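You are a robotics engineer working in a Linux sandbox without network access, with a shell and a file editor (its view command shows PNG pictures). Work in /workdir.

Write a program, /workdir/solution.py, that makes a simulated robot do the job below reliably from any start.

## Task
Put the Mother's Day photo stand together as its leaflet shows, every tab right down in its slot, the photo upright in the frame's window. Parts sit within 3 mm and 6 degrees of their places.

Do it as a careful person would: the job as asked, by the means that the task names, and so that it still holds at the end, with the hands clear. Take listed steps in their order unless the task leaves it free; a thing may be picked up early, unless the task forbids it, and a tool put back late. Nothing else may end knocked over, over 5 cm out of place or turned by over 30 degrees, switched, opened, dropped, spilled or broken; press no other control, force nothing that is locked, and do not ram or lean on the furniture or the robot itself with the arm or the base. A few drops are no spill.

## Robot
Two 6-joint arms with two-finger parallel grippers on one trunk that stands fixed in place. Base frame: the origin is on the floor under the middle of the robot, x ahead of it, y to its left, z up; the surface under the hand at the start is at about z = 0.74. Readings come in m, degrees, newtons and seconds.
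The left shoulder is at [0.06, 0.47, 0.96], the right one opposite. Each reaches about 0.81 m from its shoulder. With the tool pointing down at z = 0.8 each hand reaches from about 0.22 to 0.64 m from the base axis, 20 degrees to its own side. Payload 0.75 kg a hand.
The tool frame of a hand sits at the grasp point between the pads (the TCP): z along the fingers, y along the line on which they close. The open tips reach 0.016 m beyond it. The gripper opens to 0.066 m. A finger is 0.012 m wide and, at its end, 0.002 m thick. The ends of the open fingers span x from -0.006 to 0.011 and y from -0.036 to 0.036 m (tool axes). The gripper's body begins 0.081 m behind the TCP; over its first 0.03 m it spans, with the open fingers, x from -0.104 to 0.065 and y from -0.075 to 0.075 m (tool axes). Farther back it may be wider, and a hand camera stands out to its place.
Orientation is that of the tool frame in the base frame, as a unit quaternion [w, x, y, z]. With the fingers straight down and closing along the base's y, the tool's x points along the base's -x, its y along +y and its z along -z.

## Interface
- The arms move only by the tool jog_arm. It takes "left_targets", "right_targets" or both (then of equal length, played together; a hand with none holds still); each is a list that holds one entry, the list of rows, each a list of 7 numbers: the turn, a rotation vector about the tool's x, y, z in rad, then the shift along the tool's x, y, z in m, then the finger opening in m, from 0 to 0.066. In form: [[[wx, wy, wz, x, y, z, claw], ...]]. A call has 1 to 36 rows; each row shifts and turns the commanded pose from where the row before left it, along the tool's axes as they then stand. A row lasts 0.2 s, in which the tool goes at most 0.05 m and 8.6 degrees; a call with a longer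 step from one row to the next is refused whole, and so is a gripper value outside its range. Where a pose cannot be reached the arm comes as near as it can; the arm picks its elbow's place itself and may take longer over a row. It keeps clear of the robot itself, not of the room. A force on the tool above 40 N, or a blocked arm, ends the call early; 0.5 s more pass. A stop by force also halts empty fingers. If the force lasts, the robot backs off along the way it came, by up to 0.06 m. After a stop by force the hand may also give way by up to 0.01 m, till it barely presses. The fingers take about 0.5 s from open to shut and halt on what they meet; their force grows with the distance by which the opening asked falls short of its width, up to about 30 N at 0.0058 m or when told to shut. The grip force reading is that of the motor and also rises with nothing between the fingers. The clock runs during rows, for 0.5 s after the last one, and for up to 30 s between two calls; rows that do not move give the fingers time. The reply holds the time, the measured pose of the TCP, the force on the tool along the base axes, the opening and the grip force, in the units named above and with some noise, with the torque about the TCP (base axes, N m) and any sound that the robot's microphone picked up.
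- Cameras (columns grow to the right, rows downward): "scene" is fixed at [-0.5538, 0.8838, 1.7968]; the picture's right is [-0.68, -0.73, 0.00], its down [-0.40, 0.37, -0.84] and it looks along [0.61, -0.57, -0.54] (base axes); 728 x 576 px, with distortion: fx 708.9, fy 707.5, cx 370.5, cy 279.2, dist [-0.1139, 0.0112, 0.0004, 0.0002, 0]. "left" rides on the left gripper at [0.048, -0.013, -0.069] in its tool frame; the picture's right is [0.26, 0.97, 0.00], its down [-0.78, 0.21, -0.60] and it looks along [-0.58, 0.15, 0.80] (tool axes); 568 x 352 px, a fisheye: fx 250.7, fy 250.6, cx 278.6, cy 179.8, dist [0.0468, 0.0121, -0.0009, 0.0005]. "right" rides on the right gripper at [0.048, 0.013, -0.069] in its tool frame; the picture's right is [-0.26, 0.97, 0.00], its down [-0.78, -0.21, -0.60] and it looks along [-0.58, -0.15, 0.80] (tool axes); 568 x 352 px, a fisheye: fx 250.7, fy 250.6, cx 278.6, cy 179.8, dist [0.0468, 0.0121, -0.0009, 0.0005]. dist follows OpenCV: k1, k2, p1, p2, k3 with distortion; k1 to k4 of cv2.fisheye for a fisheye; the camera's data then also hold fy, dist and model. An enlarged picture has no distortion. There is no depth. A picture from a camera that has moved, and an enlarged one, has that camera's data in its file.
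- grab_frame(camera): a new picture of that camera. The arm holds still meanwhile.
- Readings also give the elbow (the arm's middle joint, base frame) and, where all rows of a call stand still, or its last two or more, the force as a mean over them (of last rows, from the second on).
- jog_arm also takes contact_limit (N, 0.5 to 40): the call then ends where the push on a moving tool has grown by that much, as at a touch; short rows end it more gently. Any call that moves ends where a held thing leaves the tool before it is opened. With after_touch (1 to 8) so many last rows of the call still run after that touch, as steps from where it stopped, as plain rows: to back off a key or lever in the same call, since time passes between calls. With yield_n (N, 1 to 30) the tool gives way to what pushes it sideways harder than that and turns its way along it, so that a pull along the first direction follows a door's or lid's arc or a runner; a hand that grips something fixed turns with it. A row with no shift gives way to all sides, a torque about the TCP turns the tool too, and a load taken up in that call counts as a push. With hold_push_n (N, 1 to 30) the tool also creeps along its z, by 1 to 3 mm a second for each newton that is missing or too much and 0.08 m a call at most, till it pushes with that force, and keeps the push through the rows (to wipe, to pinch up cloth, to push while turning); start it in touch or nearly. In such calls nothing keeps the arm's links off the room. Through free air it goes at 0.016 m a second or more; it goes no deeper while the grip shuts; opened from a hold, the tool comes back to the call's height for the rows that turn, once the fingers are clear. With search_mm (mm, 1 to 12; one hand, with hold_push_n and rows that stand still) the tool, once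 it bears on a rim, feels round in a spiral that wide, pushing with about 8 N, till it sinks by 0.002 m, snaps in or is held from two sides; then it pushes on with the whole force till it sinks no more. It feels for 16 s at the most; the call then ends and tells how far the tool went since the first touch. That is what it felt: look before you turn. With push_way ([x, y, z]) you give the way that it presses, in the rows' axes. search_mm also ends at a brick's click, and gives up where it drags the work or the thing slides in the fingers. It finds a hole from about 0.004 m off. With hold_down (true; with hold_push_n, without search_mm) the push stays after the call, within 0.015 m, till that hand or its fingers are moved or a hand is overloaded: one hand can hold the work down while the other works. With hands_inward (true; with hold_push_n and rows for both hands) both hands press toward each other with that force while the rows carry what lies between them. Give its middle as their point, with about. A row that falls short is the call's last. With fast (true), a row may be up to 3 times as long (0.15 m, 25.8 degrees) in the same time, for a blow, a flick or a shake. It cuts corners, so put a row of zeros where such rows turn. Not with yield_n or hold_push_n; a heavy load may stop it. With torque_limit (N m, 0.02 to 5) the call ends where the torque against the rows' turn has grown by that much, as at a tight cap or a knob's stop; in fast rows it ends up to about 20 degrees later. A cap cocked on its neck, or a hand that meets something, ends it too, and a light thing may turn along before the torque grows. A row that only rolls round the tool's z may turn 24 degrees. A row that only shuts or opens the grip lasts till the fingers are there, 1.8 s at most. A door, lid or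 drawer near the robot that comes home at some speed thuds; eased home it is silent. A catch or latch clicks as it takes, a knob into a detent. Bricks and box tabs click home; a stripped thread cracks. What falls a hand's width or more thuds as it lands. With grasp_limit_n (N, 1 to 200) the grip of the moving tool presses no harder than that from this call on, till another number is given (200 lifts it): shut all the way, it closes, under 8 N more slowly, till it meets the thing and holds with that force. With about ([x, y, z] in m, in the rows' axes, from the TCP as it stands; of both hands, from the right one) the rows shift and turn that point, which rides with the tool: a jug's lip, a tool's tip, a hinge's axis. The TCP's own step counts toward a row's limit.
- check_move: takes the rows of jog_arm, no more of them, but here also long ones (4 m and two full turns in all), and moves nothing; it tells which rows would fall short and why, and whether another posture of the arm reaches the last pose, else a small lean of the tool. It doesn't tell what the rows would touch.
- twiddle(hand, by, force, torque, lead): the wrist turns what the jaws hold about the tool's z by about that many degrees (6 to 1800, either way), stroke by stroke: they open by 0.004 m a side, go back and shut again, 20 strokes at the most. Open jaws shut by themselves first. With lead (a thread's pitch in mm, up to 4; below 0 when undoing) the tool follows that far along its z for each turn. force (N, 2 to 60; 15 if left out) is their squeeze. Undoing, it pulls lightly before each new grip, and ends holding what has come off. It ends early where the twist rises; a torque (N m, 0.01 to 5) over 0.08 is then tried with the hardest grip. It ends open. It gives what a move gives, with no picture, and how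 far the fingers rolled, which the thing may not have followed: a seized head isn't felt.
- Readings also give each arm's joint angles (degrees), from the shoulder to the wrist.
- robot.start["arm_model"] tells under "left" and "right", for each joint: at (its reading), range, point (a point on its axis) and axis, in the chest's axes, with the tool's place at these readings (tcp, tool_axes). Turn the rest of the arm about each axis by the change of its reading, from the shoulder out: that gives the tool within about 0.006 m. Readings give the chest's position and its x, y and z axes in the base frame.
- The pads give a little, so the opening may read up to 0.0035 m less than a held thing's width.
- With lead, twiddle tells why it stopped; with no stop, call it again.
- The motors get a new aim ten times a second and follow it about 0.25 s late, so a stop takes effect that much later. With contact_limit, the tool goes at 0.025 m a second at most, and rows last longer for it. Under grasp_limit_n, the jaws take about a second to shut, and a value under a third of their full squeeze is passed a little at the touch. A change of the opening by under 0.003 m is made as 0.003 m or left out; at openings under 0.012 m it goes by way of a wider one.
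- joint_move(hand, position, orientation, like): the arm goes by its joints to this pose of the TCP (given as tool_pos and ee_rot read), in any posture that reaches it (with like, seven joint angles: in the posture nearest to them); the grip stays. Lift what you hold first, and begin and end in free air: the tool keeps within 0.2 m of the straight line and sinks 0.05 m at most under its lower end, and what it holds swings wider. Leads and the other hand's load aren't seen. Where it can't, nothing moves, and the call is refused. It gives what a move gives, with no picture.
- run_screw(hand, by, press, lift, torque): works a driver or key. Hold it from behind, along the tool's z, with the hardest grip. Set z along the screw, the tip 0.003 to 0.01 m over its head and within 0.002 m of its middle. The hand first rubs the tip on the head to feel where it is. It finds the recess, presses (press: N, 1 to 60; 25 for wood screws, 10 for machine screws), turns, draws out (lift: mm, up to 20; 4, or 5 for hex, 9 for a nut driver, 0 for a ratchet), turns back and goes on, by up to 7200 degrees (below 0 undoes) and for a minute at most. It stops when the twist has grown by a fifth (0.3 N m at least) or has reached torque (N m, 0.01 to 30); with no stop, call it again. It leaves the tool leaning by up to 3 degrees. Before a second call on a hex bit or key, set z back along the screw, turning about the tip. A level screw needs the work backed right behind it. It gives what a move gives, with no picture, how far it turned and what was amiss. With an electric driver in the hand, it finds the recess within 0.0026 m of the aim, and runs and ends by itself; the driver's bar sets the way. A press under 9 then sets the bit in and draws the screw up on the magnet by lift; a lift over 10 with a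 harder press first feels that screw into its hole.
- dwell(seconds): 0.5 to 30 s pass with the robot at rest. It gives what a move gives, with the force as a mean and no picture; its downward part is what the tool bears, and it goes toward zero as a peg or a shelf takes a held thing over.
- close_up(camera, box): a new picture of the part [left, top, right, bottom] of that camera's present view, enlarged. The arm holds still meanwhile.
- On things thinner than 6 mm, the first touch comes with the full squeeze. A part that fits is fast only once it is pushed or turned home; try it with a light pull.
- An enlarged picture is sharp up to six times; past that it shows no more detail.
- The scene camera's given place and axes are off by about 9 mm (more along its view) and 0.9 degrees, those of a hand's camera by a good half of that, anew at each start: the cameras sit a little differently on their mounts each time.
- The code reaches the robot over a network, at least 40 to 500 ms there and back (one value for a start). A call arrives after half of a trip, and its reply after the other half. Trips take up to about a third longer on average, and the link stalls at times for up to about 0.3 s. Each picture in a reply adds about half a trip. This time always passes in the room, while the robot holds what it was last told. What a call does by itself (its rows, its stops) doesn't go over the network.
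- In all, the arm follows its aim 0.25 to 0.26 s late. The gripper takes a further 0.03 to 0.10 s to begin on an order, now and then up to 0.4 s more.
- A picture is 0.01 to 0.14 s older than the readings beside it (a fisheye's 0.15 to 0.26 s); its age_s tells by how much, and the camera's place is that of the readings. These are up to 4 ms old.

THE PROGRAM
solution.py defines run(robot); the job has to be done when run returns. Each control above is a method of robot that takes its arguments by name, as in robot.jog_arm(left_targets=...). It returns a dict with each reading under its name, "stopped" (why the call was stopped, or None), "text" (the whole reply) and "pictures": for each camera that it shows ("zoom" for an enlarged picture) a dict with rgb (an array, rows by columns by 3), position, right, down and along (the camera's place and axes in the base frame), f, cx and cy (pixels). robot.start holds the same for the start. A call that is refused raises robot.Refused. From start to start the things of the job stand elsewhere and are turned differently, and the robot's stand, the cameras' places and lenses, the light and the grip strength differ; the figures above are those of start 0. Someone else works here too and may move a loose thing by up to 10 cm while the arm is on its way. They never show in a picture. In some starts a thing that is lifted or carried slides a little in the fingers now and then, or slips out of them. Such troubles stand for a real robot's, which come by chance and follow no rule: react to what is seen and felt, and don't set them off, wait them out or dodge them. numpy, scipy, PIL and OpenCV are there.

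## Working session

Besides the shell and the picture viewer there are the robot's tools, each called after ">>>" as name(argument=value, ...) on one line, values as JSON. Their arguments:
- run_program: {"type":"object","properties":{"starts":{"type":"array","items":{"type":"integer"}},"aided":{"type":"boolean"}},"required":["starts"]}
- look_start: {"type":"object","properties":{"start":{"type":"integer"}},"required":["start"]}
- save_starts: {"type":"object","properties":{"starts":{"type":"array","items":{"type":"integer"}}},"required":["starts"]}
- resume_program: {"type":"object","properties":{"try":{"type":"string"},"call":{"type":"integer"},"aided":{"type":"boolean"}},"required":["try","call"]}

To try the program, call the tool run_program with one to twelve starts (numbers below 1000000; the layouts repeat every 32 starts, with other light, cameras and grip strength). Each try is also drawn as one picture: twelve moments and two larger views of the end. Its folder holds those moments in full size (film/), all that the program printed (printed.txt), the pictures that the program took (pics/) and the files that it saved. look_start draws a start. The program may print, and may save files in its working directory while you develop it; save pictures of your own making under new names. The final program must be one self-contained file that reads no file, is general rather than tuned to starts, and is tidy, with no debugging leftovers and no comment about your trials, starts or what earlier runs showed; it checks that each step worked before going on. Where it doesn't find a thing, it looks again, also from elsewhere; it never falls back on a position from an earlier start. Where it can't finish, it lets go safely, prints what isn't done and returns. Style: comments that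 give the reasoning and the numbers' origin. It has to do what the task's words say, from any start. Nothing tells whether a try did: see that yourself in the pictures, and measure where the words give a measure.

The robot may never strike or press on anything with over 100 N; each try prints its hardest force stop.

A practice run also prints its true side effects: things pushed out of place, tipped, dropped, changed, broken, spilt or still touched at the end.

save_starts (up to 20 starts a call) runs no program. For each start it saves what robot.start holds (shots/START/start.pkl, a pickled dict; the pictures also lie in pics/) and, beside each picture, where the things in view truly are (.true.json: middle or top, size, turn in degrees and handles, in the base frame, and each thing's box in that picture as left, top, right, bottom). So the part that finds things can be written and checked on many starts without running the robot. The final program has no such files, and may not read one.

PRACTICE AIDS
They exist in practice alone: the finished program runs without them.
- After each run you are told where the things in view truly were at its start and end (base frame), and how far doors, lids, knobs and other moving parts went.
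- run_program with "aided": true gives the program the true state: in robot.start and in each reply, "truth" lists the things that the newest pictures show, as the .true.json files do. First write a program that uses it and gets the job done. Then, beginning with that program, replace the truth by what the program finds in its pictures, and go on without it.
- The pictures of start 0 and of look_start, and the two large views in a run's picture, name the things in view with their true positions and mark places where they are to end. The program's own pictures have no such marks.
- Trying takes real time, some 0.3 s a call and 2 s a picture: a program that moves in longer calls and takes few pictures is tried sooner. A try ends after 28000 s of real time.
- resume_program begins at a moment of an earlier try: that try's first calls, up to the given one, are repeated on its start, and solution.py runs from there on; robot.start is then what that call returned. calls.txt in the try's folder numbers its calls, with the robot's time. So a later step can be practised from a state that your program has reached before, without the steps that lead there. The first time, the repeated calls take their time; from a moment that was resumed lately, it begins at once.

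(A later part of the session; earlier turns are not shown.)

>>> run_program(starts=[89,60,64,34,35,36,71,53,47,55,61,48], aided=true)

```text
start 89: the program ran to its end; ended at 2187 s after 788 calls; force stops 0; side effects: none; picture: runs/033_start89/film.png
truly, at the start (base frame, m): pocket frame middle [0.587, 0.259, 0.831], turned -90.0 degrees; mounted photo middle [0.504, 0.259, 0.81], turned -90.0 degrees; heart crest middle [0.417, 0.259, 0.779], turned -90.0 degrees; sloping strut middle [0.571, -0.341, 0.799], turned -90.0 degrees; navy dress form middle [0.587, -0.241, 0.84], turned -90.0 degrees; little sun hat middle [0.34, 0.142, 0.757], turned -117.0 degrees; letter m middle [0.497, -0.206, 0.772], turned -90.0 degrees; letter o middle [0.497, -0.336, 0.773], turned -90.0 degrees; letter m middle [0.497, -0.271, 0.772], turned -90.0 degrees; matchbox planter middle [0.405, 0.069, 0.763], turned -139.0 degrees; short paper rose middle [0.316, -0.142, 0.758], turned -28.0 degrees; short paper rose middle [0.314, -0.292, 0.758], turned 95.0 degrees; tall paper rose middle [0.451, -0.208, 0.755], turned 1.0 degrees; photo stand project board middle [0.462, -0.006, 0.753], turned -90.0 degrees; slotted base middle [0.502, -0.006, 0.759], turned -90.0 degrees; photo stand leaflet middle [0.782, -0.094, 0.873], turned -100.0 degrees
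truly, at the end (base frame, m): pocket frame middle [0.515, 0.054, 0.838], turned -90.0 degrees; mounted photo middle [0.515, 0.054, 0.845], turned -90.0 degrees; heart crest middle [0.515, 0.055, 0.935], turned -90.0 degrees; sloping strut middle [0.54, 0.054, 0.805], turned -90.0 degrees; navy dress form middle [0.529, -0.061, 0.847], turned -89.0 degrees; little sun hat middle [0.529, -0.06, 0.935], turned -132.0 degrees; letter m middle [0.471, 0.019, 0.779], turned -90.0 degrees; letter o middle [0.471, 0.055, 0.779], turned -90.0 degrees; letter m middle [0.471, 0.092, 0.779], turned -90.0 degrees; matchbox planter middle [0.476, -0.087, 0.777], turned -90.0 degrees; short paper rose middle [0.477, -0.07, 0.797], turned 119.0 degrees; short paper rose middle [0.476, -0.105, 0.797], turned -178.0 degrees; tall paper rose middle [0.475, -0.089, 0.808], turned -180.0 degrees; cardboard base middle [0.585, 0.493, 0.745], turned 98.0 degrees
The photo stand is put together.
788 calls 2695 s, cpu 169

start 60: the program ran to its end; ended at 2138 s after 706 calls; force stops 0; side effects: none; picture: runs/033_start60/film.png
truly, at the start (base frame, m): pocket frame middle [0.587, 0.259, 0.831], turned -90.0 degrees; mounted photo middle [0.504, 0.259, 0.81], turned -90.0 degrees; heart crest middle [0.417, 0.259, 0.779], turned -90.0 degrees; sloping strut middle [0.571, -0.341, 0.799], turned -90.0 degrees; navy dress form middle [0.587, -0.241, 0.84], turned -90.0 degrees; little sun hat middle [0.466, 0.173, 0.757], turned 129.0 degrees; letter m middle [0.497, -0.206, 0.772], turned -90.0 degrees; letter o middle [0.497, -0.336, 0.773], turned -90.0 degrees; letter m middle [0.497, -0.271, 0.772], turned -90.0 degrees; matchbox planter middle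 [0.374, -0.036, 0.763], turned -78.0 degrees; short paper rose middle [0.322, -0.182, 0.758], turned 101.0 degrees; short paper rose middle [0.601, -0.383, 0.751], turned 37.0 degrees; tall paper rose middle [0.38, -0.374, 0.751], turned -4.0 degrees; photo stand project board middle [0.462, -0.006, 0.753], turned -90.0 degrees; slotted base middle [0.502, -0.006, 0.759], turned -90.0 degrees
truly, at the end (base frame, m): pocket frame middle [0.517, 0.049, 0.838], turned -91.0 degrees; mounted photo middle [0.517, 0.049, 0.845], turned -91.0 degrees; heart crest middle [0.517, 0.051, 0.935], turned -91.0 degrees; sloping strut middle [0.542, 0.049, 0.805], turned -91.0 degrees; navy dress form middle [0.529, -0.066, 0.847], turned -91.0 degrees; little sun hat middle [0.529, -0.065, 0.935], turned 77.0 degrees; letter m middle [0.474, 0.014, 0.779], turned -91.0 degrees; letter o middle [0.474, 0.052, 0.779], turned -91.0 degrees; letter m middle [0.475, 0.088, 0.779], turned -91.0 degrees; matchbox planter middle [0.476, -0.092, 0.777], turned -91.0 degrees; short paper rose middle [0.476, -0.074, 0.797], turned 89.0 degrees; short paper rose middle [0.476, -0.108, 0.797], turned 178.0 degrees; tall paper rose middle [0.475, -0.09, 0.808], turned 99.0 degrees
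The photo stand is put together.
706 calls 2571 s, cpu 154

start 64: the program ran to its end; ended at 4878 s after 1560 calls; force stops 0; side effects: none; picture: runs/033_start64/film.png
truly, at the start (base frame, m): pocket frame middle [0.587, 0.259, 0.831], turned -90.0 degrees; mounted photo middle [0.504, 0.259, 0.81], turned -90.0 degrees; heart crest middle [0.417, 0.259, 0.779], turned -90.0 degrees; sloping strut middle [0.571, -0.341, 0.799], turned -90.0 degrees; navy dress form middle [0.587, -0.241, 0.84], turned -90.0 degrees; little sun hat middle [0.399, -0.004, 0.757], turned -91.0 degrees; letter m middle [0.497, -0.206, 0.772], turned -90.0 degrees; letter o middle [0.497, -0.336, 0.773], turned -90.0 degrees; letter m middle [0.497, -0.271, 0.772], turned -90.0 degrees; matchbox planter middle [0.342, -0.16, 0.763], turned 150.0 degrees; short paper rose middle [0.538, -0.162, 0.758], turned 113.0 degrees; short paper rose middle [0.363, -0.051, 0.758], turned 59.0 degrees; tall paper rose middle [0.376, -0.331, 0.755], turned -25.0 degrees; photo stand project board middle [0.462, -0.006, 0.753], turned -90.0 degrees; slotted base middle [0.502, -0.006, 0.759], turned -90.0 degrees
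truly, at the end (base frame, m): pocket frame middle [0.515, 0.048, 0.838], turned -91.0 degrees; mounted photo middle [0.515, 0.048, 0.845], turned -91.0 degrees; heart crest middle [0.515, 0.05, 0.935], turned -91.0 degrees; navy dress form middle [0.53, -0.067, 0.847], turned -90.0 degrees; little sun hat middle [0.532, -0.066, 0.935], turned -65.0 degrees; letter m middle [0.472, 0.013, 0.779], turned -90.0 degrees; letter o middle [0.472, 0.05, 0.779], turned -91.0 degrees; letter m middle [0.473, 0.087, 0.779], turned -91.0 degrees; matchbox planter middle [0.475, -0.093, 0.777], turned 89.0 degrees; short paper rose middle [0.474, -0.111, 0.797], turned 164.0 degrees; short paper rose middle [0.475, -0.077, 0.797], turned 149.0 degrees; tall paper rose middle [0.497, -0.093, 0.819], turned 89.0 degrees; slotted base middle [0.507, -0.007, 0.759], turned -91.0 degrees; photo stand project board middle [0.462, -0.006, 0.753], turned -90.0 degrees; photo stand leaflet middle [0.789, -0.055, 0.873], turned -84.0 degrees; cardboard base middle [0.618, 0.458, 0.745], turned 93.0 degrees
(LOG) > 1500: raise SystemError('too long')
                        ^^^^^^^^^^^^^^^^^^^^^^^^^^^^^
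SystemError: too long

1560 calls 4781 s, cpu 357

start 34: the program ran to its end; ended at 1949 s after 670 calls; force stops 0; side effects: none; picture: runs/033_start34/film.png
truly, at the start (base frame, m): pocket frame middle [0.587, 0.259, 0.831], turned -90.0 degrees; mounted photo middle [0.504, 0.259, 0.81], turned -90.0 degrees; heart crest middle [0.417, 0.259, 0.779], turned -90.0 degrees; sloping strut middle [0.571, -0.341, 0.799], turned -90.0 degrees; navy dress form middle [0.587, -0.241, 0.84], turned -90.0 degrees; little sun hat middle [0.398, -0.17, 0.757], turned 166.0 degrees; letter m middle [0.497, -0.206, 0.772], turned -90.0 degrees; letter o middle [0.497, -0.336, 0.773], turned -90.0 degrees; letter m middle [0.497, -0.271, 0.772], turned -90.0 degrees; matchbox planter middle [0.364, 0.192, 0.763], turned -125.0 degrees; short paper rose middle [0.277, -0.035, 0.749], turned 4.0 degrees; short paper rose middle [0.582, -0.374, 0.758], turned -82.0 degrees; tall paper rose middle [0.395, -0.071, 0.755], turned 171.0 degrees; photo stand project board middle [0.462, -0.006, 0.753], turned -90.0 degrees; slotted base middle [0.502, -0.006, 0.759], turned -90.0 degrees
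truly, at the end (base frame, m): pocket frame middle [0.512, 0.046, 0.838], turned -90.0 degrees; mounted photo middle [0.513, 0.045, 0.845], turned -90.0 degrees; heart crest middle [0.512, 0.046, 0.935], turned -90.0 degrees; sloping strut middle [0.537, 0.046, 0.805], turned -90.0 degrees; navy dress form middle [0.526, -0.069, 0.847], turned -90.0 degrees; little sun hat middle [0.526, -0.069, 0.935], turned 92.0 degrees; letter m middle [0.469, 0.01, 0.779], turned -90.0 degrees; letter o middle [0.469, 0.047, 0.779], turned -90.0 degrees; letter m middle [0.469, 0.084, 0.779], turned -90.0 degrees; matchbox planter middle [0.474, -0.096, 0.777], turned -90.0 degrees; short paper rose middle [0.473, -0.114, 0.797], turned -165.0 degrees; short paper rose middle [0.473, -0.078, 0.797], turned 105.0 degrees; tall paper rose middle [0.472, -0.095, 0.808], turned 75.0 degrees; cardboard base middle [0.635, 0.486, 0.745], turned 73.0 degrees
The photo stand is put together.
670 calls 2317 s, cpu 171

start 35: the program ran to its end; ended at 1945 s after 724 calls; force stops 0; side effects: none; picture: runs/033_start35/film.png
truly, at the start (base frame, m): pocket frame middle [0.587, 0.259, 0.831], turned -90.0 degrees; mounted photo middle [0.504, 0.259, 0.81], turned -90.0 degrees; heart crest middle [0.417, 0.259, 0.779], turned -90.0 degrees; sloping strut middle [0.571, -0.341, 0.799], turned -90.0 degrees; navy dress form middle [0.587, -0.241, 0.84], turned -90.0 degrees; little sun hat middle [0.284, 0.183, 0.755], turned -175.0 degrees; letter m middle [0.497, -0.206, 0.772], turned -90.0 degrees; letter o middle [0.497, -0.336, 0.773], turned -90.0 degrees; letter m middle [0.497, -0.271, 0.772], turned -90.0 degrees; matchbox planter middle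 [0.343, -0.412, 0.752], turned -172.0 degrees; short paper rose middle [0.307, -0.031, 0.758], turned -4.0 degrees; short paper rose middle [0.368, -0.299, 0.758], turned -8.0 degrees; tall paper rose middle [0.466, -0.199, 0.755], turned -175.0 degrees; photo stand project board middle [0.462, -0.006, 0.753], turned -90.0 degrees; slotted base middle [0.502, -0.006, 0.759], turned -90.0 degrees
truly, at the end (base frame, m): pocket frame middle [0.512, 0.05, 0.838], turned -89.0 degrees; mounted photo middle [0.511, 0.05, 0.845], turned -89.0 degrees; heart crest middle [0.512, 0.05, 0.935], turned -89.0 degrees; sloping strut middle [0.537, 0.051, 0.805], turned -90.0 degrees; navy dress form middle [0.527, -0.065, 0.847], turned -89.0 degrees; little sun hat middle [0.527, -0.064, 0.935], turned -14.0 degrees; letter m middle [0.47, 0.014, 0.779], turned -89.0 degrees; letter o middle [0.469, 0.051, 0.779], turned -89.0 degrees; letter m middle [0.468, 0.088, 0.779], turned -89.0 degrees; matchbox planter middle [0.475, -0.092, 0.777], turned -89.0 degrees; short paper rose middle [0.474, -0.075, 0.797], turned -179.0 degrees; short paper rose middle [0.475, -0.109, 0.797], turned -49.0 degrees; tall paper rose middle [0.476, -0.091, 0.808], turned 120.0 degrees; cardboard base middle [0.662, 0.506, 0.745], turned 100.0 degrees
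The photo stand is put together.
724 calls 2444 s, cpu 160

start 36: the program ran to its end; ended at 3536 s after 1144 calls; force stops 1, the hardest at 157 N; side effects: none; picture: runs/033_start36/film.png
truly, at the start (base frame, m): pocket frame middle [0.587, 0.259, 0.831], turned -90.0 degrees; mounted photo middle [0.504, 0.259, 0.81], turned -90.0 degrees; heart crest middle [0.417, 0.259, 0.779], turned -90.0 degrees; sloping strut middle [0.571, -0.341, 0.799], turned -90.0 degrees; navy dress form middle [0.587, -0.241, 0.84], turned -90.0 degrees; little sun hat middle [0.497, 0.174, 0.757], turned 157.0 degrees; letter m middle [0.497, -0.206, 0.772], turned -90.0 degrees; letter o middle [0.497, -0.336, 0.773], turned -90.0 degrees; letter m middle [0.497, -0.271, 0.772], turned -90.0 degrees; matchbox planter middle [0.299, 0.084, 0.763], turned -38.0 degrees; short paper rose middle [0.608, -0.047, 0.758], turned -149.0 degrees; short paper rose middle [0.624, -0.104, 0.753], turned 96.0 degrees; tall paper rose middle [0.544, -0.206, 0.755], turned -15.0 degrees; photo stand project board middle [0.462, -0.006, 0.753], turned -90.0 degrees; slotted base middle [0.502, -0.006, 0.759], turned -90.0 degrees; photo stand leaflet middle [0.778, -0.003, 0.873], turned -82.0 degrees
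truly, at the end (base frame, m): pocket frame middle [0.512, 0.05, 0.838], turned -90.0 degrees; mounted photo middle [0.512, 0.05, 0.845], turned -90.0 degrees; heart crest middle [0.512, 0.05, 0.935], turned -90.0 degrees; sloping strut middle [0.537, 0.05, 0.805], turned -90.0 degrees; navy dress form middle [0.527, -0.065, 0.847], turned -90.0 degrees; little sun hat middle [0.527, -0.065, 0.935], turned 130.0 degrees; letter m middle [0.47, 0.014, 0.779], turned -90.0 degrees; letter o middle [0.469, 0.051, 0.779], turned -90.0 degrees; letter m middle [0.469, 0.088, 0.779], turned -89.0 degrees; matchbox planter middle [0.474, -0.092, 0.777], turned -90.0 degrees; short paper rose middle [0.474, -0.075, 0.797], turned -149.0 degrees; short paper rose middle [0.473, -0.11, 0.797], turned 64.0 degrees; tall paper rose middle [0.473, -0.093, 0.808], turned 179.0 degrees; cardboard base middle [0.573, 0.493, 0.745], turned 105.0 degrees
The photo stand is put together.
1144 calls 3769 s, cpu 304

start 71: the program ran to its end; ended at 2093 s after 702 calls; force stops 0; side effects: none; picture: runs/033_start71/film.png
truly, at the start (base frame, m): pocket frame middle [0.537, 0.209, 0.831], turned -90.0 degrees; mounted photo middle [0.454, 0.209, 0.81], turned -90.0 degrees; heart crest middle [0.367, 0.209, 0.779], turned -90.0 degrees; sloping strut middle [0.521, -0.391, 0.799], turned -90.0 degrees; navy dress form middle [0.537, -0.291, 0.84], turned -90.0 degrees; little sun hat middle [0.335, -0.196, 0.757], turned -158.0 degrees; letter m middle [0.447, -0.256, 0.772], turned -90.0 degrees; letter o middle [0.447, -0.386, 0.773], turned -90.0 degrees; letter m middle [0.447, -0.321, 0.772], turned -90.0 degrees; matchbox planter middle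 [0.289, -0.118, 0.763], turned 47.0 degrees; short paper rose middle [0.337, -0.43, 0.758], turned -89.0 degrees; short paper rose middle [0.312, -0.287, 0.758], turned 121.0 degrees; tall paper rose middle [0.319, -0.34, 0.755], turned -31.0 degrees; slotted base middle [0.452, -0.056, 0.759], turned -90.0 degrees; photo stand project board middle [0.412, -0.056, 0.753], turned -90.0 degrees; photo stand leaflet middle [0.731, -0.103, 0.873], turned -99.0 degrees
truly, at the end (base frame, m): pocket frame middle [0.461, 0.001, 0.838], turned -90.0 degrees; mounted photo middle [0.462, 0.002, 0.845], turned -90.0 degrees; heart crest middle [0.462, 0.001, 0.935], turned -90.0 degrees; sloping strut middle [0.487, 0.001, 0.805], turned -90.0 degrees; navy dress form middle [0.474, -0.114, 0.847], turned -90.0 degrees; little sun hat middle [0.474, -0.115, 0.935], turned -69.0 degrees; letter m middle [0.418, -0.035, 0.779], turned -90.0 degrees; letter o middle [0.419, 0.003, 0.779], turned -91.0 degrees; letter m middle [0.419, 0.04, 0.779], turned -90.0 degrees; matchbox planter middle [0.422, -0.14, 0.777], turned -90.0 degrees; short paper rose middle [0.422, -0.158, 0.797], turned 165.0 degrees; short paper rose middle [0.421, -0.124, 0.797], turned -166.0 degrees; tall paper rose middle [0.423, -0.14, 0.808], turned 178.0 degrees; cardboard base middle [0.606, 0.465, 0.745], turned 90.0 degrees
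The photo stand is put together.
702 calls 2559 s, cpu 168

start 53: the program ran to its end; ended at 2134 s after 816 calls; force stops 0; side effects: none; picture: runs/033_start53/film.png
truly, at the start (base frame, m): pocket frame middle [0.587, 0.259, 0.831], turned -90.0 degrees; mounted photo middle [0.504, 0.259, 0.81], turned -90.0 degrees; heart crest middle [0.417, 0.259, 0.779], turned -90.0 degrees; sloping strut middle [0.571, -0.341, 0.799], turned -90.0 degrees; navy dress form middle [0.587, -0.241, 0.84], turned -90.0 degrees; little sun hat middle [0.597, -0.064, 0.757], turned 7.0 degrees; letter m middle [0.497, -0.206, 0.772], turned -90.0 degrees; letter o middle [0.497, -0.336, 0.773], turned -90.0 degrees; letter m middle [0.497, -0.271, 0.772], turned -90.0 degrees; matchbox planter middle [0.351, -0.401, 0.76], turned -124.0 degrees; short paper rose middle [0.454, -0.245, 0.758], turned -152.0 degrees; short paper rose middle [0.325, -0.329, 0.758], turned 128.0 degrees; tall paper rose middle [0.309, -0.127, 0.754], turned -91.0 degrees; photo stand project board middle [0.462, -0.006, 0.753], turned -90.0 degrees; slotted base middle [0.502, -0.006, 0.759], turned -90.0 degrees; photo stand leaflet middle [0.75, 0.058, 0.873], turned -90.0 degrees
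truly, at the end (base frame, m): pocket frame middle [0.513, 0.049, 0.838], turned -90.0 degrees; mounted photo middle [0.513, 0.048, 0.845], turned -90.0 degrees; heart crest middle [0.513, 0.05, 0.935], turned -90.0 degrees; sloping strut middle [0.538, 0.049, 0.805], turned -90.0 degrees; navy dress form middle [0.527, -0.066, 0.847], turned -90.0 degrees; little sun hat middle [0.527, -0.066, 0.935], turned -59.0 degrees; letter m middle [0.47, 0.013, 0.779], turned -89.0 degrees; letter o middle [0.47, 0.05, 0.779], turned -90.0 degrees; letter m middle [0.47, 0.087, 0.779], turned -90.0 degrees; matchbox planter middle [0.474, -0.093, 0.777], turned 90.0 degrees; short paper rose middle [0.475, -0.075, 0.797], turned 45.0 degrees; short paper rose middle [0.474, -0.11, 0.797], turned 150.0 degrees; tall paper rose middle [0.474, -0.094, 0.808], turned -90.0 degrees
The photo stand is put together.
816 calls 2705 s, cpu 176

start 47: the program ran to its end; ended at 2547 s after 852 calls; force stops 0; side effects: none; picture: runs/033_start47/film.png
truly, at the start (base frame, m): pocket frame middle [0.587, 0.259, 0.831], turned -90.0 degrees; mounted photo middle [0.504, 0.259, 0.81], turned -90.0 degrees; heart crest middle [0.417, 0.259, 0.779], turned -90.0 degrees; sloping strut middle [0.571, -0.341, 0.799], turned -90.0 degrees; navy dress form middle [0.587, -0.241, 0.84], turned -90.0 degrees; little sun hat middle [0.401, 0.06, 0.757], turned -53.0 degrees; letter m middle [0.497, -0.206, 0.772], turned -90.0 degrees; letter o middle [0.497, -0.336, 0.773], turned -90.0 degrees; letter m middle [0.497, -0.271, 0.772], turned -90.0 degrees; matchbox planter middle [0.302, -0.07, 0.763], turned -162.0 degrees; short paper rose middle [0.593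, -0.128, 0.758], turned -34.0 degrees; short paper rose middle [0.635, -0.304, 0.753], turned -60.0 degrees; tall paper rose middle [0.641, -0.227, 0.746], turned -28.0 degrees; photo stand project board middle [0.462, -0.006, 0.753], turned -90.0 degrees; slotted base middle [0.502, -0.006, 0.759], turned -90.0 degrees
truly, at the end (base frame, m): pocket frame middle [0.513, 0.05, 0.838], turned -90.0 degrees; mounted photo middle [0.513, 0.05, 0.845], turned -90.0 degrees; heart crest middle [0.513, 0.051, 0.935], turned -90.0 degrees; sloping strut middle [0.538, 0.051, 0.805], turned -90.0 degrees; navy dress form middle [0.528, -0.064, 0.847], turned -89.0 degrees; little sun hat middle [0.528, -0.064, 0.935], turned -21.0 degrees; letter m middle [0.47, 0.014, 0.779], turned -90.0 degrees; letter o middle [0.47, 0.051, 0.779], turned -90.0 degrees; letter m middle [0.47, 0.088, 0.779], turned -89.0 degrees; matchbox planter middle [0.475, -0.092, 0.777], turned 90.0 degrees; short paper rose middle [0.475, -0.075, 0.797], turned 150.0 degrees; short paper rose middle [0.475, -0.108, 0.797], turned 151.0 degrees; tall paper rose middle [0.475, -0.092, 0.808], turned -59.0 degrees; cardboard base middle [0.602, 0.482, 0.745], turned 107.0 degrees
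The photo stand is put together.
852 calls 2976 s, cpu 186

start 55: the program ran to its end; ended at 2587 s after 997 calls; force stops 0; side effects: none; picture: runs/033_start55/film.png
truly, at the start (base frame, m): pocket frame middle [0.587, 0.259, 0.831], turned -90.0 degrees; mounted photo middle [0.504, 0.259, 0.81], turned -90.0 degrees; heart crest middle [0.417, 0.259, 0.779], turned -90.0 degrees; sloping strut middle [0.571, -0.341, 0.799], turned -90.0 degrees; navy dress form middle [0.587, -0.241, 0.84], turned -90.0 degrees; little sun hat middle [0.359, 0.023, 0.757], turned -71.0 degrees; letter m middle [0.497, -0.206, 0.772], turned -90.0 degrees; letter o middle [0.497, -0.336, 0.773], turned -90.0 degrees; letter m middle [0.497, -0.271, 0.772], turned -90.0 degrees; matchbox planter middle [0.311, -0.279, 0.763], turned -91.0 degrees; short paper rose middle [0.482, -0.331, 0.765], turned 180.0 degrees; short paper rose middle [0.616, -0.034, 0.758], turned 154.0 degrees; tall paper rose middle [0.291, -0.161, 0.751], turned -118.0 degrees; photo stand project board middle [0.462, -0.006, 0.753], turned -90.0 degrees; slotted base middle [0.502, -0.006, 0.759], turned -90.0 degrees
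truly, at the end (base frame, m): pocket frame middle [0.512, 0.05, 0.838], turned -89.0 degrees; mounted photo middle [0.512, 0.049, 0.845], turned -89.0 degrees; heart crest middle [0.512, 0.05, 0.935], turned -89.0 degrees; sloping strut middle [0.537, 0.05, 0.805], turned -89.0 degrees; navy dress form middle [0.527, -0.065, 0.847], turned -90.0 degrees; little sun hat middle [0.526, -0.065, 0.935], turned -52.0 degrees; letter m middle [0.469, 0.014, 0.779], turned -89.0 degrees; letter o middle [0.469, 0.05, 0.779], turned -89.0 degrees; letter m middle [0.468, 0.087, 0.779], turned -90.0 degrees; matchbox planter middle [0.474, -0.093, 0.777], turned 91.0 degrees; short paper rose middle [0.473, -0.11, 0.797], turned 151.0 degrees; short paper rose middle [0.473, -0.075, 0.797], turned 88.0 degrees; tall paper rose middle [0.473, -0.092, 0.808], turned 89.0 degrees; cardboard base middle [0.602, 0.486, 0.745], turned 89.0 degrees
The photo stand is put together.
997 calls 3225 s, cpu 281

start 61: the program ran to its end; ended at 2076 s after 743 calls; force stops 0; side effects: none; picture: runs/033_start61/film.png
truly, at the start (base frame, m): pocket frame middle [0.587, 0.259, 0.831], turned -90.0 degrees; mounted photo middle [0.504, 0.259, 0.81], turned -90.0 degrees; heart crest middle [0.417, 0.259, 0.779], turned -90.0 degrees; sloping strut middle [0.571, -0.341, 0.799], turned -90.0 degrees; navy dress form middle [0.587, -0.241, 0.84], turned -90.0 degrees; little sun hat middle [0.606, 0.033, 0.757], turned -173.0 degrees; letter m middle [0.497, -0.206, 0.772], turned -90.0 degrees; letter o middle [0.497, -0.336, 0.773], turned -90.0 degrees; letter m middle [0.497, -0.271, 0.772], turned -90.0 degrees; matchbox planter middle [0.403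, 0.124, 0.763], turned -176.0 degrees; short paper rose middle [0.444, -0.26, 0.758], turned 178.0 degrees; short paper rose middle [0.331, -0.306, 0.758], turned -39.0 degrees; tall paper rose middle [0.619, -0.073, 0.754], turned -68.0 degrees; photo stand project board middle [0.462, -0.006, 0.753], turned -90.0 degrees; slotted base middle [0.502, -0.006, 0.759], turned -90.0 degrees
truly, at the end (base frame, m): pocket frame middle [0.511, 0.045, 0.838], turned -89.0 degrees; mounted photo middle [0.511, 0.045, 0.845], turned -89.0 degrees; heart crest middle [0.511, 0.046, 0.935], turned -89.0 degrees; sloping strut middle [0.537, 0.045, 0.805], turned -88.0 degrees; navy dress form middle [0.528, -0.07, 0.847], turned -89.0 degrees; little sun hat middle [0.528, -0.07, 0.935], turned 63.0 degrees; letter m middle [0.47, 0.007, 0.779], turned -89.0 degrees; letter o middle [0.469, 0.045, 0.779], turned -89.0 degrees; letter m middle [0.468, 0.081, 0.779], turned -89.0 degrees; matchbox planter middle [0.475, -0.099, 0.777], turned 91.0 degrees; short paper rose middle [0.475, -0.116, 0.797], turned 151.0 degrees; short paper rose middle [0.476, -0.082, 0.797], turned 61.0 degrees; tall paper rose middle [0.475, -0.099, 0.808], turned 151.0 degrees
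The photo stand is put together.
743 calls 2482 s, cpu 174

start 48: the program ran to its end; ended at 2468 s after 870 calls; force stops 0; side effects: none; picture: runs/033_start48/film.png
truly, at the start (base frame, m): pocket frame middle [0.637, 0.259, 0.831], turned -90.0 degrees; mounted photo middle [0.554, 0.259, 0.81], turned -90.0 degrees; heart crest middle [0.467, 0.259, 0.779], turned -90.0 degrees; sloping strut middle [0.621, -0.341, 0.799], turned -90.0 degrees; navy dress form middle [0.637, -0.241, 0.84], turned -90.0 degrees; little sun hat middle [0.346, 0.053, 0.757], turned -53.0 degrees; letter m middle [0.547, -0.206, 0.772], turned -90.0 degrees; letter o middle [0.547, -0.336, 0.773], turned -90.0 degrees; letter m middle [0.547, -0.271, 0.772], turned -90.0 degrees; matchbox planter middle [0.424, -0.361, 0.763], turned -97.0 degrees; short paper rose middle [0.498, -0.339, 0.775], turned -77.0 degrees; short paper rose middle [0.399, -0.243, 0.758], turned 148.0 degrees; tall paper rose middle [0.398, -0.177, 0.755], turned 21.0 degrees; photo stand project board middle [0.512, -0.006, 0.753], turned -90.0 degrees; slotted base middle [0.552, -0.006, 0.759], turned -90.0 degrees
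truly, at the end (base frame, m): pocket frame middle [0.544, 0.033, 0.838], turned -90.0 degrees; mounted photo middle [0.543, 0.034, 0.845], turned -90.0 degrees; heart crest middle [0.544, 0.034, 0.935], turned -90.0 degrees; sloping strut middle [0.569, 0.033, 0.805], turned -90.0 degrees; navy dress form middle [0.558, -0.081, 0.847], turned -90.0 degrees; little sun hat middle [0.558, -0.082, 0.935], turned -99.0 degrees; letter m middle [0.501, -0.003, 0.779], turned -90.0 degrees; letter o middle [0.501, 0.034, 0.779], turned -90.0 degrees; letter m middle [0.5, 0.071, 0.779], turned -90.0 degrees; matchbox planter middle [0.505, -0.109, 0.777], turned -89.0 degrees; short paper rose middle [0.506, -0.091, 0.797], turned 136.0 degrees; short paper rose middle [0.506, -0.127, 0.797], turned 75.0 degrees; tall paper rose middle [0.506, -0.109, 0.808], turned -178.0 degrees; cardboard base middle [0.63, 0.494, 0.745], turned 74.0 degrees
The photo stand is put together.
870 calls 2977 s, cpu 216
```

```bash
cd /workdir && grep -E "TROUBLE|BACK OUT|SWIVEL|INSPECT \['|NUDGE|ASIDE" runs/033_*/notes.txt | sed 's/runs.033_start//; s/.notes.txt//' | cut -c1-170
```

```text
36:[111] ADVANCE first short rose ASIDE
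36:[140] ADVANCE second short rose ASIDE
36:[630] BACK OUT the right arm stopped: stopped in row 1 (right hand): the force on the tool passed its limit at 157 N (the readings are from after the stop); the comman
36:[633] TROUBLE the right arm stopped: stopped in row 1 (right hand): the force on the tool passed its limit at 157 N (the readings are from after the stop); the command
36:[735] TROUBLE the planter is nowhere to be seen
36:[794] TROUBLE the planter is nowhere to be seen
36:[854] TROUBLE the planter is nowhere to be seen
36:[916] TROUBLE the planter is elsewhere
47:[50] ADVANCE tall rose ASIDE
47:[60] ADVANCE tall rose ASIDE
47:[716] NUDGE tall rose 3.83 [-0.    0.   -5.86 15.6   2.94  0.  ] right [ 0.25  0.26 -0.93]
47:[789] INSPECT ['planter', 'first short rose', 'tall rose']
47:[829] INSPECT ['second short rose']
53:[49] ADVANCE hat ASIDE
55:[46] ADVANCE first short rose ASIDE
55:[55] NUDGE first short rose 10.45 [  0.     0.     5.19 -11.1    5.59   0.  ] right [ 0.53  0.26 -0.81]
55:[55] NUDGE first short rose 8.79 [ -0.     0.   -33.94 -19.62  19.84  -0.  ] right [-0.53 -0.26 -0.81]
55:[55] NUDGE first short rose 6.86 [ -0.    -0.    39.68 -29.16  37.92  -0.  ] right [ 0.42  0.26 -0.87]
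55:[68] ADVANCE first short rose ASIDE
55:[788] BACK OUT the second short rose is not between the fingers
55:[792] TROUBLE the second short rose is not between the fingers
61:[56] ADVANCE hat ASIDE
61:[84] ADVANCE tall rose ASIDE
64:[879] TROUBLE the tall rose is nowhere to be seen
64:[888] INSPECT ['strut']
64:[968] TROUBLE the tall rose is nowhere to be seen
64:[1049] TROUBLE the tall rose is nowhere to be seen
64:[1128] TROUBLE the tall rose is nowhere to be seen
64:[1206] TROUBLE the tall rose is nowhere to be seen
64:[1288] TROUBLE the tall rose is nowhere to be seen
64:[1371] TROUBLE the tall rose is nowhere to be seen
64:[1452] TROUBLE the tall rose is nowhere to be seen
64:[1462] INSPECT ['heart crest']
64:[1550] TROUBLE the tall rose is nowhere to be seen
71:[50] ADVANCE second short rose ASIDE
```

```bash
cd /workdir && cat src/p4_arm.py; cat n.sh v.py
```

```text
# ---------------------------------------------------------------- arms
# Link lengths in m, fitted to the joint and tool readings. All joints at zero stretch the arm upward.

UPPER_ARM, FOREARM, WRIST = np.array([0.05955, 0, 0.3]), 0.3, 0.19974
JOINT_AXES = np.array([Z, Y, Y, Z, Y, Z])
JOINT_PLACES = np.array([0 * Z, 0 * Z, UPPER_ARM, FOREARM * Z, 0 * Z, 0 * Z])
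# Inside the joints' ranges, and off the straight elbow and wrist, where the posture could flip.
LOWEST, HIGHEST = np.array([[-110, -70, 28, -170, 10, -171], [110, 69.5, 146, 170, 121, 171]]) * DEG
WIDE_OPEN = 0.066
GRAIN = np.repeat([0.01 * DEG, 0.1 * MM], 3)  # the robot rounds each row to this


def rings(*sections):
    return Solid([(x, y, z) for z, xs, ys in sections for x in xs for y in ys], 'unknown')


# The robot's own parts in mm, from the task's figures and from each hand's pictures of the other.
FINGER_END = Shape(rings((16, (-2.5, 7.5), (0, 2)), (-29, (-15.5, 20.5), (2.5, 20))), pitch=1.5, margin=0.5)
FINGER_ROOT = Shape(rings((-29, (-15.5, 20.5), (2.5, 20)), (-44, (-27, 32), (3, 26)), (-81, (-27, 32), (0, 26))),
                    pitch=4, margin=3)
PALM = Shape(block((-33, 38), (-75, 75), (-115, -81), 'unknown'), block((-40, 40), (-48, 48), (-215, -115), 'unknown'),
             rings((-135, (-104, -30), (-23, 23)), (-81, (-104, -30), (-23, 23)), (-165, (-50, -30), (-23, 23))),
             block((35, 65), (-30, 30), (-108, -79), 'unknown'), pitch=6, margin=5)
FORE_LINK = Shape(lathe([(38, -20), (42, 320)], 'unknown', 6), pitch=14, margin=8)
UPPER_LINK = Shape(rings((160, (-30, 58), (-40, 40)), (320, (-25, 80), (-40, 40))), pitch=20, margin=8)  # outer half
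DECK = Shape(block((-250, 177), (-610, 610), (700, 835), 'unknown'),
             *[lathe([(75, 835), (75, 990)], 'unknown', 8, 60, y) for y in (-470, 470)], pitch=500, margin=15)


def joint_frames(joints):
    links = [pose(rot(axis * angle), place) for axis, place, angle in zip(JOINT_AXES, JOINT_PLACES, joints)]
    return list(itertools.accumulate(links, np.matmul))


def forward(joints):
    """The tool's pose as seen from the shoulder."""
    return joint_frames(joints)[-1] @ shift(Z * WRIST)


def jacobian(joints, frame):
    """The step, in the frame, that a turn of each joint makes."""
    return np.array([adjoint(inv(frame) @ link)[:, :3] @ axis
                     for link, axis in zip(joint_frames(joints), JOINT_AXES)]).T


def inverse(tools):
    """The joints for any number of tool poses; not a number where the wrist is out of reach."""
    wrist = tools[..., :3, 3] - tools[..., :3, 2] * WRIST
    upper, bend, far = norm(UPPER_ARM), np.arctan2(UPPER_ARM[0], UPPER_ARM[2]), norm(wrist)
    far = np.where((far < upper + FOREARM) & (far > 0.1), far, np.nan)
    waist = np.arctan2(wrist[..., 1], wrist[..., 0])
    shoulder = (np.arctan2(norm(wrist[..., :2]), wrist[..., 2]) - bend
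                - np.arccos((upper ** 2 + far ** 2 - FOREARM ** 2) / (2 * upper * far)))
    elbow = np.arccos((far ** 2 - upper ** 2 - FOREARM ** 2) / (2 * upper * FOREARM)) + bend
    outward, pitch = unit(wrist * (1, 1, 0)), (shoulder + elbow)[..., None]
    forearm = np.stack([outward * np.cos(pitch) - Z * np.sin(pitch), np.cross(Z, outward),
                        outward * np.sin(pitch) + Z * np.cos(pitch)], -2)
    rest = forearm @ tools[..., :3, :3]
    return np.stack([waist, shoulder, elbow, np.arctan2(rest[..., 1, 2], rest[..., 0, 2]),
                     np.arccos(rest[..., 2, 2].clip(-1, 1)), np.arctan2(rest[..., 2, 1], -rest[..., 2, 0])], -1)


def leeway(joints):
    """How far the joints are from their nearest limit; below zero where they can't be taken. The wrist has to stay
    0.18 m off the waist's axis, too, or the arm folds up against the trunk."""
    shoulder, elbow = joints[..., 1], joints[..., 2]
    out = UPPER_ARM[0] * np.cos(shoulder) + UPPER_ARM[2] * np.sin(shoulder) + FOREARM * np.sin(shoulder + elbow)
    room = np.minimum(joints - LOWEST, HIGHEST - joints).min(-1)
    return np.nan_to_num(np.minimum(room, (out - 0.18) / FOREARM), nan=-1)


def camera_pose(picture):
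    axes = np.c_[picture['right'], picture['down'], picture['along']]
    return pose(Rotation.from_matrix(axes).as_matrix(), picture['position'])


class Calibration:
    """Where an arm truly is, given its joint readings.

    Each joint reads some degrees off, and the shoulder and the camera sit some mm from their places. These 18
    errors are fitted to all the poses in which the hand's camera has found itself over the board."""

    DOUBT = np.r_[np.array([2, 1.5, 1.5, 3, 3, 3]) * DEG, [0.5 * DEG] * 3, [5 * MM] * 3,
                  [0.4 * DEG] * 3, np.array([25, 25, 4]) * MM]
    SCATTER = spread(0.08, 0.4)  # what the 18 errors leave unexplained

    def __init__(self, shoulder, lens):
        self.given = shoulder, lens
        self.sights = []
        self.cover = np.diag(self.DOUBT ** 2)
        self.take(np.zeros(18))

    def take(self, errors):
        self.errors, self.offsets = errors, errors[:6]
        self.lens, self.shoulder = self.given[1] @ motion(errors[6:12]), self.given[0] @ motion(errors[12:])

    def tool(self, joints):
        return self.shoulder @ forward(joints + self.offsets)

    def camera(self, joints):
        return self.tool(joints) @ self.lens

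    def joints(self, tools):
        return inverse(inv(self.shoulder) @ tools) - self.offsets

    def slopes(self, joints):
        camera = forward(joints + self.offsets) @ self.lens
        return np.c_[jacobian(joints + self.offsets, camera), np.eye(6), adjoint(inv(camera))]

    def doubt(self, joints):
        """The covariance of the camera's pose."""
        slopes = self.slopes(joints)
        return slopes @ self.cover @ slopes.T + self.SCATTER

    def learn(self, joints, camera, info):
        self.sights.append((joints, camera, np.linalg.solve(np.eye(6) + info @ self.SCATTER, info)))
        for wary in (False, True, True):
            stiffness, pull = np.diag(self.DOUBT ** -2), -self.errors / self.DOUBT ** 2
            for joints, camera, weight in self.sights:
                miss, slopes = step_of(inv(self.camera(joints)) @ camera), self.slopes(joints)
                weighted = slopes.T @ weight / (1 + wary * miss @ weight @ miss / 15)
                stiffness, pull = stiffness + weighted @ slopes, pull + weighted @ miss
            self.cover = np.linalg.inv(stiffness)
            self.take(self.errors + self.cover @ pull)


class Drive:
    """Leads an arm's joints to wanted readings.

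    Friction leaves each joint short of its command, the shoulder by some 3 degrees when it lifts. So each
    command is set ahead by the lag expected for the way the joint is going. A Kalman filter learns these lags
    from every free move, along with the commanded pose itself, which the robot doesn't tell."""

    def __init__(self, robot, side):
        self.robot, self.side = robot, side
        self.place = np.array([0.06, 0.47 if side == 'left' else -0.47, 0.96])
        self.read(robot.start)
        self.command, self.opening, self.ways = forward(self.joints), WIDE_OPEN, np.zeros(6)
        # Each joint's friction, the sag of shoulder and elbow, and what the present posture adds to both.
        self.lags = np.r_[0.28, 1.35, 0.55, 0.15, 0.22, 0.2, 1.7, 0.45, np.zeros(12)] * DEG
        self.cover = np.diag(np.r_[[0.6 * DEG] * 3, [5 * MM] * 3, self.lags / 5 + 0.03 * DEG] ** 2)
        self.forget_posture()

    def forget_posture(self):
        self.lags[8:] = self.cover[14:] = self.cover[:, 14:] = 0
        self.cover[14:, 14:] = np.diag(np.tile([0.08, 0.2, 0.2, 0.1, 0.1, 0.15], 2) * DEG) ** 2

    def read(self, reply):
        """The joints read to 0.1 degree only, a mm at the tool; the tool's own reading makes them finer."""
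        self.reply, self.width, self.squeeze = reply, reply[self.side + '_width'], reply[self.side + '_grip_force']
        self.force = np.array(reply[self.side + '_ft_force'])
        signs = (-1, 1, 1, -1, 1, -1) if self.side == 'left' else 1
        joints = np.delete(reply[self.side + '_joint angles'], 2) * signs * DEG
        tool = forward(joints)[:3, 3]
        miss = reply[self.side + '_tool_pos'] - self.place - tool
        self.joints = joints + np.linalg.pinv(jacobian(joints, shift(tool))[3:]) @ miss

    @staticmethod
    def lag_terms(joints, ways):
        """How much of each of the lags shows in each joint. Those of shoulder and elbow grow with their load."""
        elbow = np.sin(joints[1] + joints[2])
        shoulder = max(0.6 * np.sin(joints[1] + 0.2) + 0.45 * elbow, 0.1)
        loads = np.diag([1, shoulder, elbow, 1, 1, 1])
        return np.c_[-loads * ways, loads[:, 1:3], -np.diag(ways), np.eye(6)]

    def follow(self, path, scatter):
        """Takes the joints through these readings, a row for each. `scatter` is by how many degrees the lags vary
        after such a move; it is None if the move may end in a touch, and so teaches nothing."""
        aims, last = [], self.joints
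        for joints in path:
            self.ways = (self.ways + (joints - last) / (0.04 * DEG)).clip(-1, 1)  # a hair's breadth turns nothing
            aims.append(joints - self.lag_terms(joints, self.ways) @ self.lags)
            last = joints
        self.send([forward(aim) for aim in aims + aims[-1:]])
        if scatter:
            self.learn(aims[-1], scatter * DEG)

    def send(self, commands):
        rows = []
        for command in commands:
            start, step = self.command, step_of(inv(self.command) @ command)
            count = int(max(norm(step[:3]) / (8 * DEG), norm(step[3:]) / 0.047)) + 1  # a row's limits
            for i in range(count):
                row = (step_of(inv(self.command) @ start @ motion(step * (i + 1) / count)) / GRAIN).round() * GRAIN
                self.command = self.command @ motion(row)
                rows.append([*row.tolist(), self.opening])
        for first in range(0, len(rows), 36):
            self.read(self.robot.jog_arm(**{self.side + '_targets': [rows[first:first + 36]]}))
            if self.reply['stopped'] or 'out of reach' in self.reply['text']:
                # The robot then takes the pose that it has got to as the commanded one.
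                self.command = forward(self.joints)
                self.cover[:6, :6] += spread(1.5, 10)
                raise Trouble(f"the {self.side} arm stopped: {self.reply['stopped'] or 'out of reach'}")

    def learn(self, aim, scatter):
        to_joints = np.linalg.inv(jacobian(aim, np.eye(4)))
        terms = self.lag_terms(self.joints, self.ways)
        slopes = np.c_[to_joints, terms]
        noise = to_joints @ spread(0, 0.7) @ to_joints.T + np.eye(6) * scatter ** 2  # it never lands twice alike
        self.cover[:6, :6] += spread(0.005, 0.05)
        gain = self.cover @ slopes.T @ np.linalg.inv(slopes @ self.cover @ slopes.T + noise)
        change = gain @ (self.joints - aim - terms @ self.lags).clip(-2 * DEG, 2 * DEG)
        self.cover -= gain @ slopes @ self.cover
        self.command, self.lags = motion(change[:6]) @ self.command, self.lags + change[6:]

    def relax(self):
        """Takes off any push: each joint's command goes to the middle of its friction."""
        self.ways = np.zeros(6)
        self.follow([self.joints], None)

    def set_fingers(self, opening, rows=4):
        self.opening = float(min(opening, WIDE_OPEN))
        self.send([self.command] * rows)

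    def pinch(self, opening):
        """Closes gently on something frail; a limit on the force would be passed at the touch. The fingers go by
        3 mm at the least, and once they touch, they go 3 mm more for any shortfall. So the last step is asked as
        just over 2 mm: it is made as 3 and leaves no shortfall."""
        self.set_fingers(opening + 3 * MM)
        for step in 2.05, 2.4:
            if self.width > opening + 2 * MM:
                with contextlib.suppress(Trouble):  # what gives way may be reported as lost
                    self.set_fingers(self.width - step * MM, 1)


class Arm:
    """One arm: its drive, its calibration, its shape, and the part that it holds."""

    def __init__(self, robot, side, board):
        self.robot, self.side, self.drive = robot, side, Drive(robot, side)
        tool = shift(self.drive.place) @ forward(self.drive.joints)
        self.true = Calibration(inv(board) @ shift(self.drive.place),
                                inv(tool) @ camera_pose(robot.start['pictures'][side]))
        self.held, self.hold = None, None  # the part, and its pose in the tool's frame

    @property
    def joints(self):
        return self.drive.joints

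    @property
    def tool(self):
        return self.true.tool(self.joints)

    def bodies(self, joints=None, opening=None):
        joints = self.joints if joints is None else joints
        frames = [self.true.shoulder @ frame for frame in joint_frames(joints + self.true.offsets)]
        return hand_bodies(frames[5] @ shift(Z * WRIST), self.drive.width if opening is None else opening) + [
            Body('forearm', FORE_LINK, frames[2]), Body('upper arm', UPPER_LINK, frames[1])]

    def loaded(self, joints):
        """The same with the part in the fingers."""
        load = [Body('load', self.held.shape, self.true.tool(joints) @ self.hold)] if self.held else []
        return self.bodies(joints) + load

    def reach(self, tools):
        joints = self.true.joints(tools)
        if np.any(leeway(joints) < -4 * DEG):
            raise Trouble(f'the {self.side} arm does not reach there')
        return joints

    def glide(self, *tools, step=0.006, touching=False):
        self.drive.follow(self.reach(line(self.tool, *tools, step=step)), None if touching else 0.08)

    def caution(self, joints):
        """How far to keep off things: the arm trails its path, and its calibration may be off."""
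        return min(0.012 + 2 * np.sqrt(np.trace(self.true.doubt(joints)[3:, 3:])), 0.05)

    def travel(self, stops):
        """Runs the joints from each of these postures to the next, easing off and in."""
        path = []
        for start, end in zip(stops, stops[1:]):
            count = int(sweep(start, end) / 0.03) + 3
            path += [start + (end - start) * (1 - np.cos(np.pi * (i + 1) / count)) / 2 for i in range(count)]
        self.drive.forget_posture()
        self.drive.follow(path, 0.35)


def hand_bodies(tool, opening):
    fingers = [tool @ pose(np.diag([side, side, 1]), (FINGERTIP[0] * (1 - side), side * opening / 2, 0))
               for side in (1, -1)]
    return [Body('finger', shape, at) for shape in (FINGER_END, FINGER_ROOT) for at in fingers] + [
        Body('palm', PALM, tool)]


def line(*tools, step):
    """The tool's poses, row by row, along straight lines from the first of these through the others."""
    stages = []
    for last, tool in zip(tools, tools[1:]):
        move = step_of(inv(last) @ tool)
        count = int(max(norm(move[3:]), norm(move[:3]) * 0.15) / step) + 1
        stages += [last @ motion(move * (i + 1) / count) for i in range(count)]
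        stages += stages[-1:] * 2 * (tool is not tools[-1])  # the arm is late; don't cut the corner
    return np.array(stages)


def sweep(start, end):
    """Roughly the longest way that any point of the arm goes between two postures."""
    return norm((end - start) * (0.7, 0.7, 0.5, 0.25, 0.3, 0.2))


def route(arm, goal, obstacles):
    """Postures between which the joints can run straight. If the direct way is blocked, the arm is raised and
    drawn in at either end, by more and more, and at last by steps at random."""
    ends, caution = (arm.joints, goal), arm.caution(goal)
    gaps = [clearance(arm.loaded(end), obstacles, caution) - 2 * MM for end in ends]

    def clear(start, end):
        count = int(sweep(start, end) / 0.012) + 2
        for joints in np.random.default_rng(0).permutation(np.linspace(start, end, count)):
            # Less room will do close to an end that has less.
            need = min(caution, *[gap + sweep(joints, end) / 8 for gap, end in zip(gaps, ends)])
            if clearance(arm.loaded(joints), obstacles, need) < need:
                return False
        return True

    random = np.random.default_rng(0)
    lifts = [(0, -up, fold, 0, 0, 0) for up, fold in ((8, 0), (12, 12), (18, 0), (25, 20), (35, 5), (45, 45), (60, 35))]
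    steps = np.r_[lifts, random.normal((0, -8, 6, 0, 0, 0), (12, 10, 14, 25, 20, 25), (150, 6))
                  * random.uniform(0.2, 1.5, (150, 1))] * DEG
    ways = [[ends[0]]], [[goal]]
    if clear(*ends):
        return list(ends)
    for (index, step), side in itertools.product(enumerate(steps), ways):
        way = side[random.integers(len(side)) if index >= len(lifts) else 0]
        joints = (way[-1] + step).clip(LOWEST, HIGHEST)
        if leeway(joints) >= 0 and clear(way[-1], joints):
            side.append(way + [joints])
            if clear(ways[0][-1][-1], ways[1][-1][-1]):
                return ways[0][-1] + ways[1][-1][::-1]
    return None
#!/bin/bash
# n.sh RUN START [grep -v pattern]: compact notes
cat /workdir/runs/$(printf %03d $1)_*start$2/notes.txt | grep -vE "${3:-^$}" | sed 's/  */ /g;s/\[ /[/g;s/ \]/]/g;s/\b0\././g;s/array//g'
exec(open('ld.py').read())
import sys
r=Run(sys.argv[1]); ims=[]
for a in sys.argv[2:]:
    ims+=[r.pic(int(a[1:])).rgb[...,::-1].astype(np.uint8)] if a[0]=='p' else r.show(int(a.rstrip('z')),a[-1]=='z')
c=int(os.environ.get('C',min(len(ims),3))); sheet(ims,c,int(os.environ.get('W',1700))//c)
```

```bash
cd /workdir && ./n.sh 33 36 'cam ' | awk -F'[][]' '$2>=575 && $2<=660' | cut -c1-230
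```

```text
[575] sink [.06 -.08 -.09 .3 .22 -13.23] [-2. -1. 3.5]
[575] IN left letter M 1
[585] views [79. 232. 109.] [-137. 125. 81.]
[585] fit511 base .93 484 [. . -.13 -.72 .14 .]
[585] fit512 base .84 134 [-. -. -. .39 .82 -.6]
[585] fit513 base .97 292 [. .01 .01 -.18 .01 -.77]
[585] fit514 base .90 67 [-. .01 . .18 .06 .05]
[585] fit515 base .98 175 [-. .01 .01 -.03 .04 .01]
[585] fit516 left letter M .98 373 [-.18 -.05 -.05 .55 .74 -.19]
[585] seen True True [-.18 -.05 -.05 .55 .73 -13.19]
[585] checkpoint 143.53
[585] ADVANCE left letter M 
[585] PLAN left letter M 2.70 [('left', .032, ([.38, . , -.92]))]
[592] fit518 left letter M .98 42 [.63 -.07 -.17 -. -.03 .02]
[595] pick [-.12 .07 .35 .15 .07 -.36]
[596] shut 31.10 32.00 20.50 
[607] views [-96. -165. 46.] [80. -286. 187.]
[607] fit521 base .74 552 [. . -. 1.11 -.17 .]
[607] fit522 base .96 276 [-. -. . .44 1.27 -1.95]
[607] fit523 base .94 170 [-.01 .01 -.01 .56 .77 .05]
[607] fit524 base .99 139 [. -. -. .02 .06 -.03]
[607] fit525 base 1.00 80 [-.01 .01 . .07 .05 .]
[607] fit526 left letter M .99 336 [-.18 .03 -.32 .07 -.31 -.11]
[607] seen True True [-.37 -.41 .05 .17 -.6 13.39]
[607] room 10.09 [-.18 -.05 -.32]
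[609] near [1.29 -2.11 5.46] peck [.16 .05 -.08 -.54 .86 -4.33] [-.5 .1 1.7]
[610] sink [.03 -.06 -.15 -.39 .35 -13.57] [-1.6 -1.5 6.1]
[610] IN left letter M 1
[619] views [79. -286. 187.] [-126. -139. 168.]
[619] fit529 base .86 663 [. . -.04 -.28 .35 .]
[619] fit530 base .93 178 [-.01 .01 -.01 .59 .98 .15]
[619] fit531 base .98 359 [. . -.01 .1 .14 -.39]
[619] fit532 base 1.00 92 [-.01 .01 -. .05 .02 -.01]
[619] fit533 base .99 189 [-. . -.01 .04 .1 -.13]
[619] fit534 left letter M 1.00 346 [.18 . .03 .12 -.39 .2]
[619] seen True True [.18 -. .03 .12 -.39 -12.8]
[619] checkpoint 148.45
[619] ADVANCE right letter M 
[619] PLAN right letter M 1.83 [('right', .032, ([.5 , . , -.87]))]
[626] fit536 right letter M .90 62 [.08 -.04 -.04 -.04 -. .]
[629] pick [. -.46 -.14 -1.51 .89 -.19]
[630] BACK OUT the right arm stopped: stopped in row 1 (right hand): the force on the tool passed its limit at 157 N (the readings are from after the stop); the commanded pose is now the measured one
[633] TROUBLE the right arm stopped: stopped in row 1 (right hand): the force on the tool passed its limit at 157 N (the readings are from after the stop); the commanded pose is now the measured one
[633] checkpoint 150.17
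[642] fit540 base .98 964 [-. . .25 -.41 -.42 .]
[642] fit541 base .97 186 [-. . -. .05 .21 .03]
[642] fit542 base 1.00 258 [-. -. .01 .63 .08 -.56]
[642] fit543 base .97 295 [-. . . -.07 .23 -.45]
[642] fit544 strut .00 0 [. . . . . .]
[642] fit545 frame .95 679 [-. -.13 .12 .14 .13 -.82]
[642] fit546 heart crest .94 522 [.14 -.09 -.24 .25 .2 .05]
[642] fit547 dress form .69 1224 [-.46 .12 -.31 -.28 -.04 -1.2]
[642] fit548 hat .89 180 [.36 1.36 -.01 .3 -.48 .38]
[642] fit549 letter O .93 354 [.62 -.13 -.04 -.03 -.12 .18]
[642] fit550 left letter M .94 257 [-.28 .17 -.22 .02 .05 -.31]
[642] INSPECT []
[642] ADVANCE right letter M 
[651] fit554 base .90 387 [-. . .03 .05 .29 .]
[651] fit555 base .92 166 [. . . .39 .71 -.63]
[651] fit556 base .85 39 [-. -. . -.4 .21 -.03]
[651] fit557 base .97 91 [-. . -. .1 .41 -.42]
[651] fit558 right letter M .91 778 [.23 -.38 .41 -.32 .02 -.1]
[651] fit559 right letter M .89 755 [.19 -.03 .43 -.5 .01 -6.38]
[651] fit560 right letter M .44 831 [.14 -.62 .45 -.27 -.03 -.16]
[651] fit561 right letter M .89 754 [-.03 .41 .02 -.21 -.01 -.29]
[651] PLAN right letter M 2.59 [('right', .032, ([.71, . , -.71]))]
[656] fit563 right letter M 1.00 77 [.77 .5 .03 .06 -.1 .04]
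[659] pick [.14 -.12 .16 .78 -.89 .78]
[660] shut 31.10 32.00 20.10 
```

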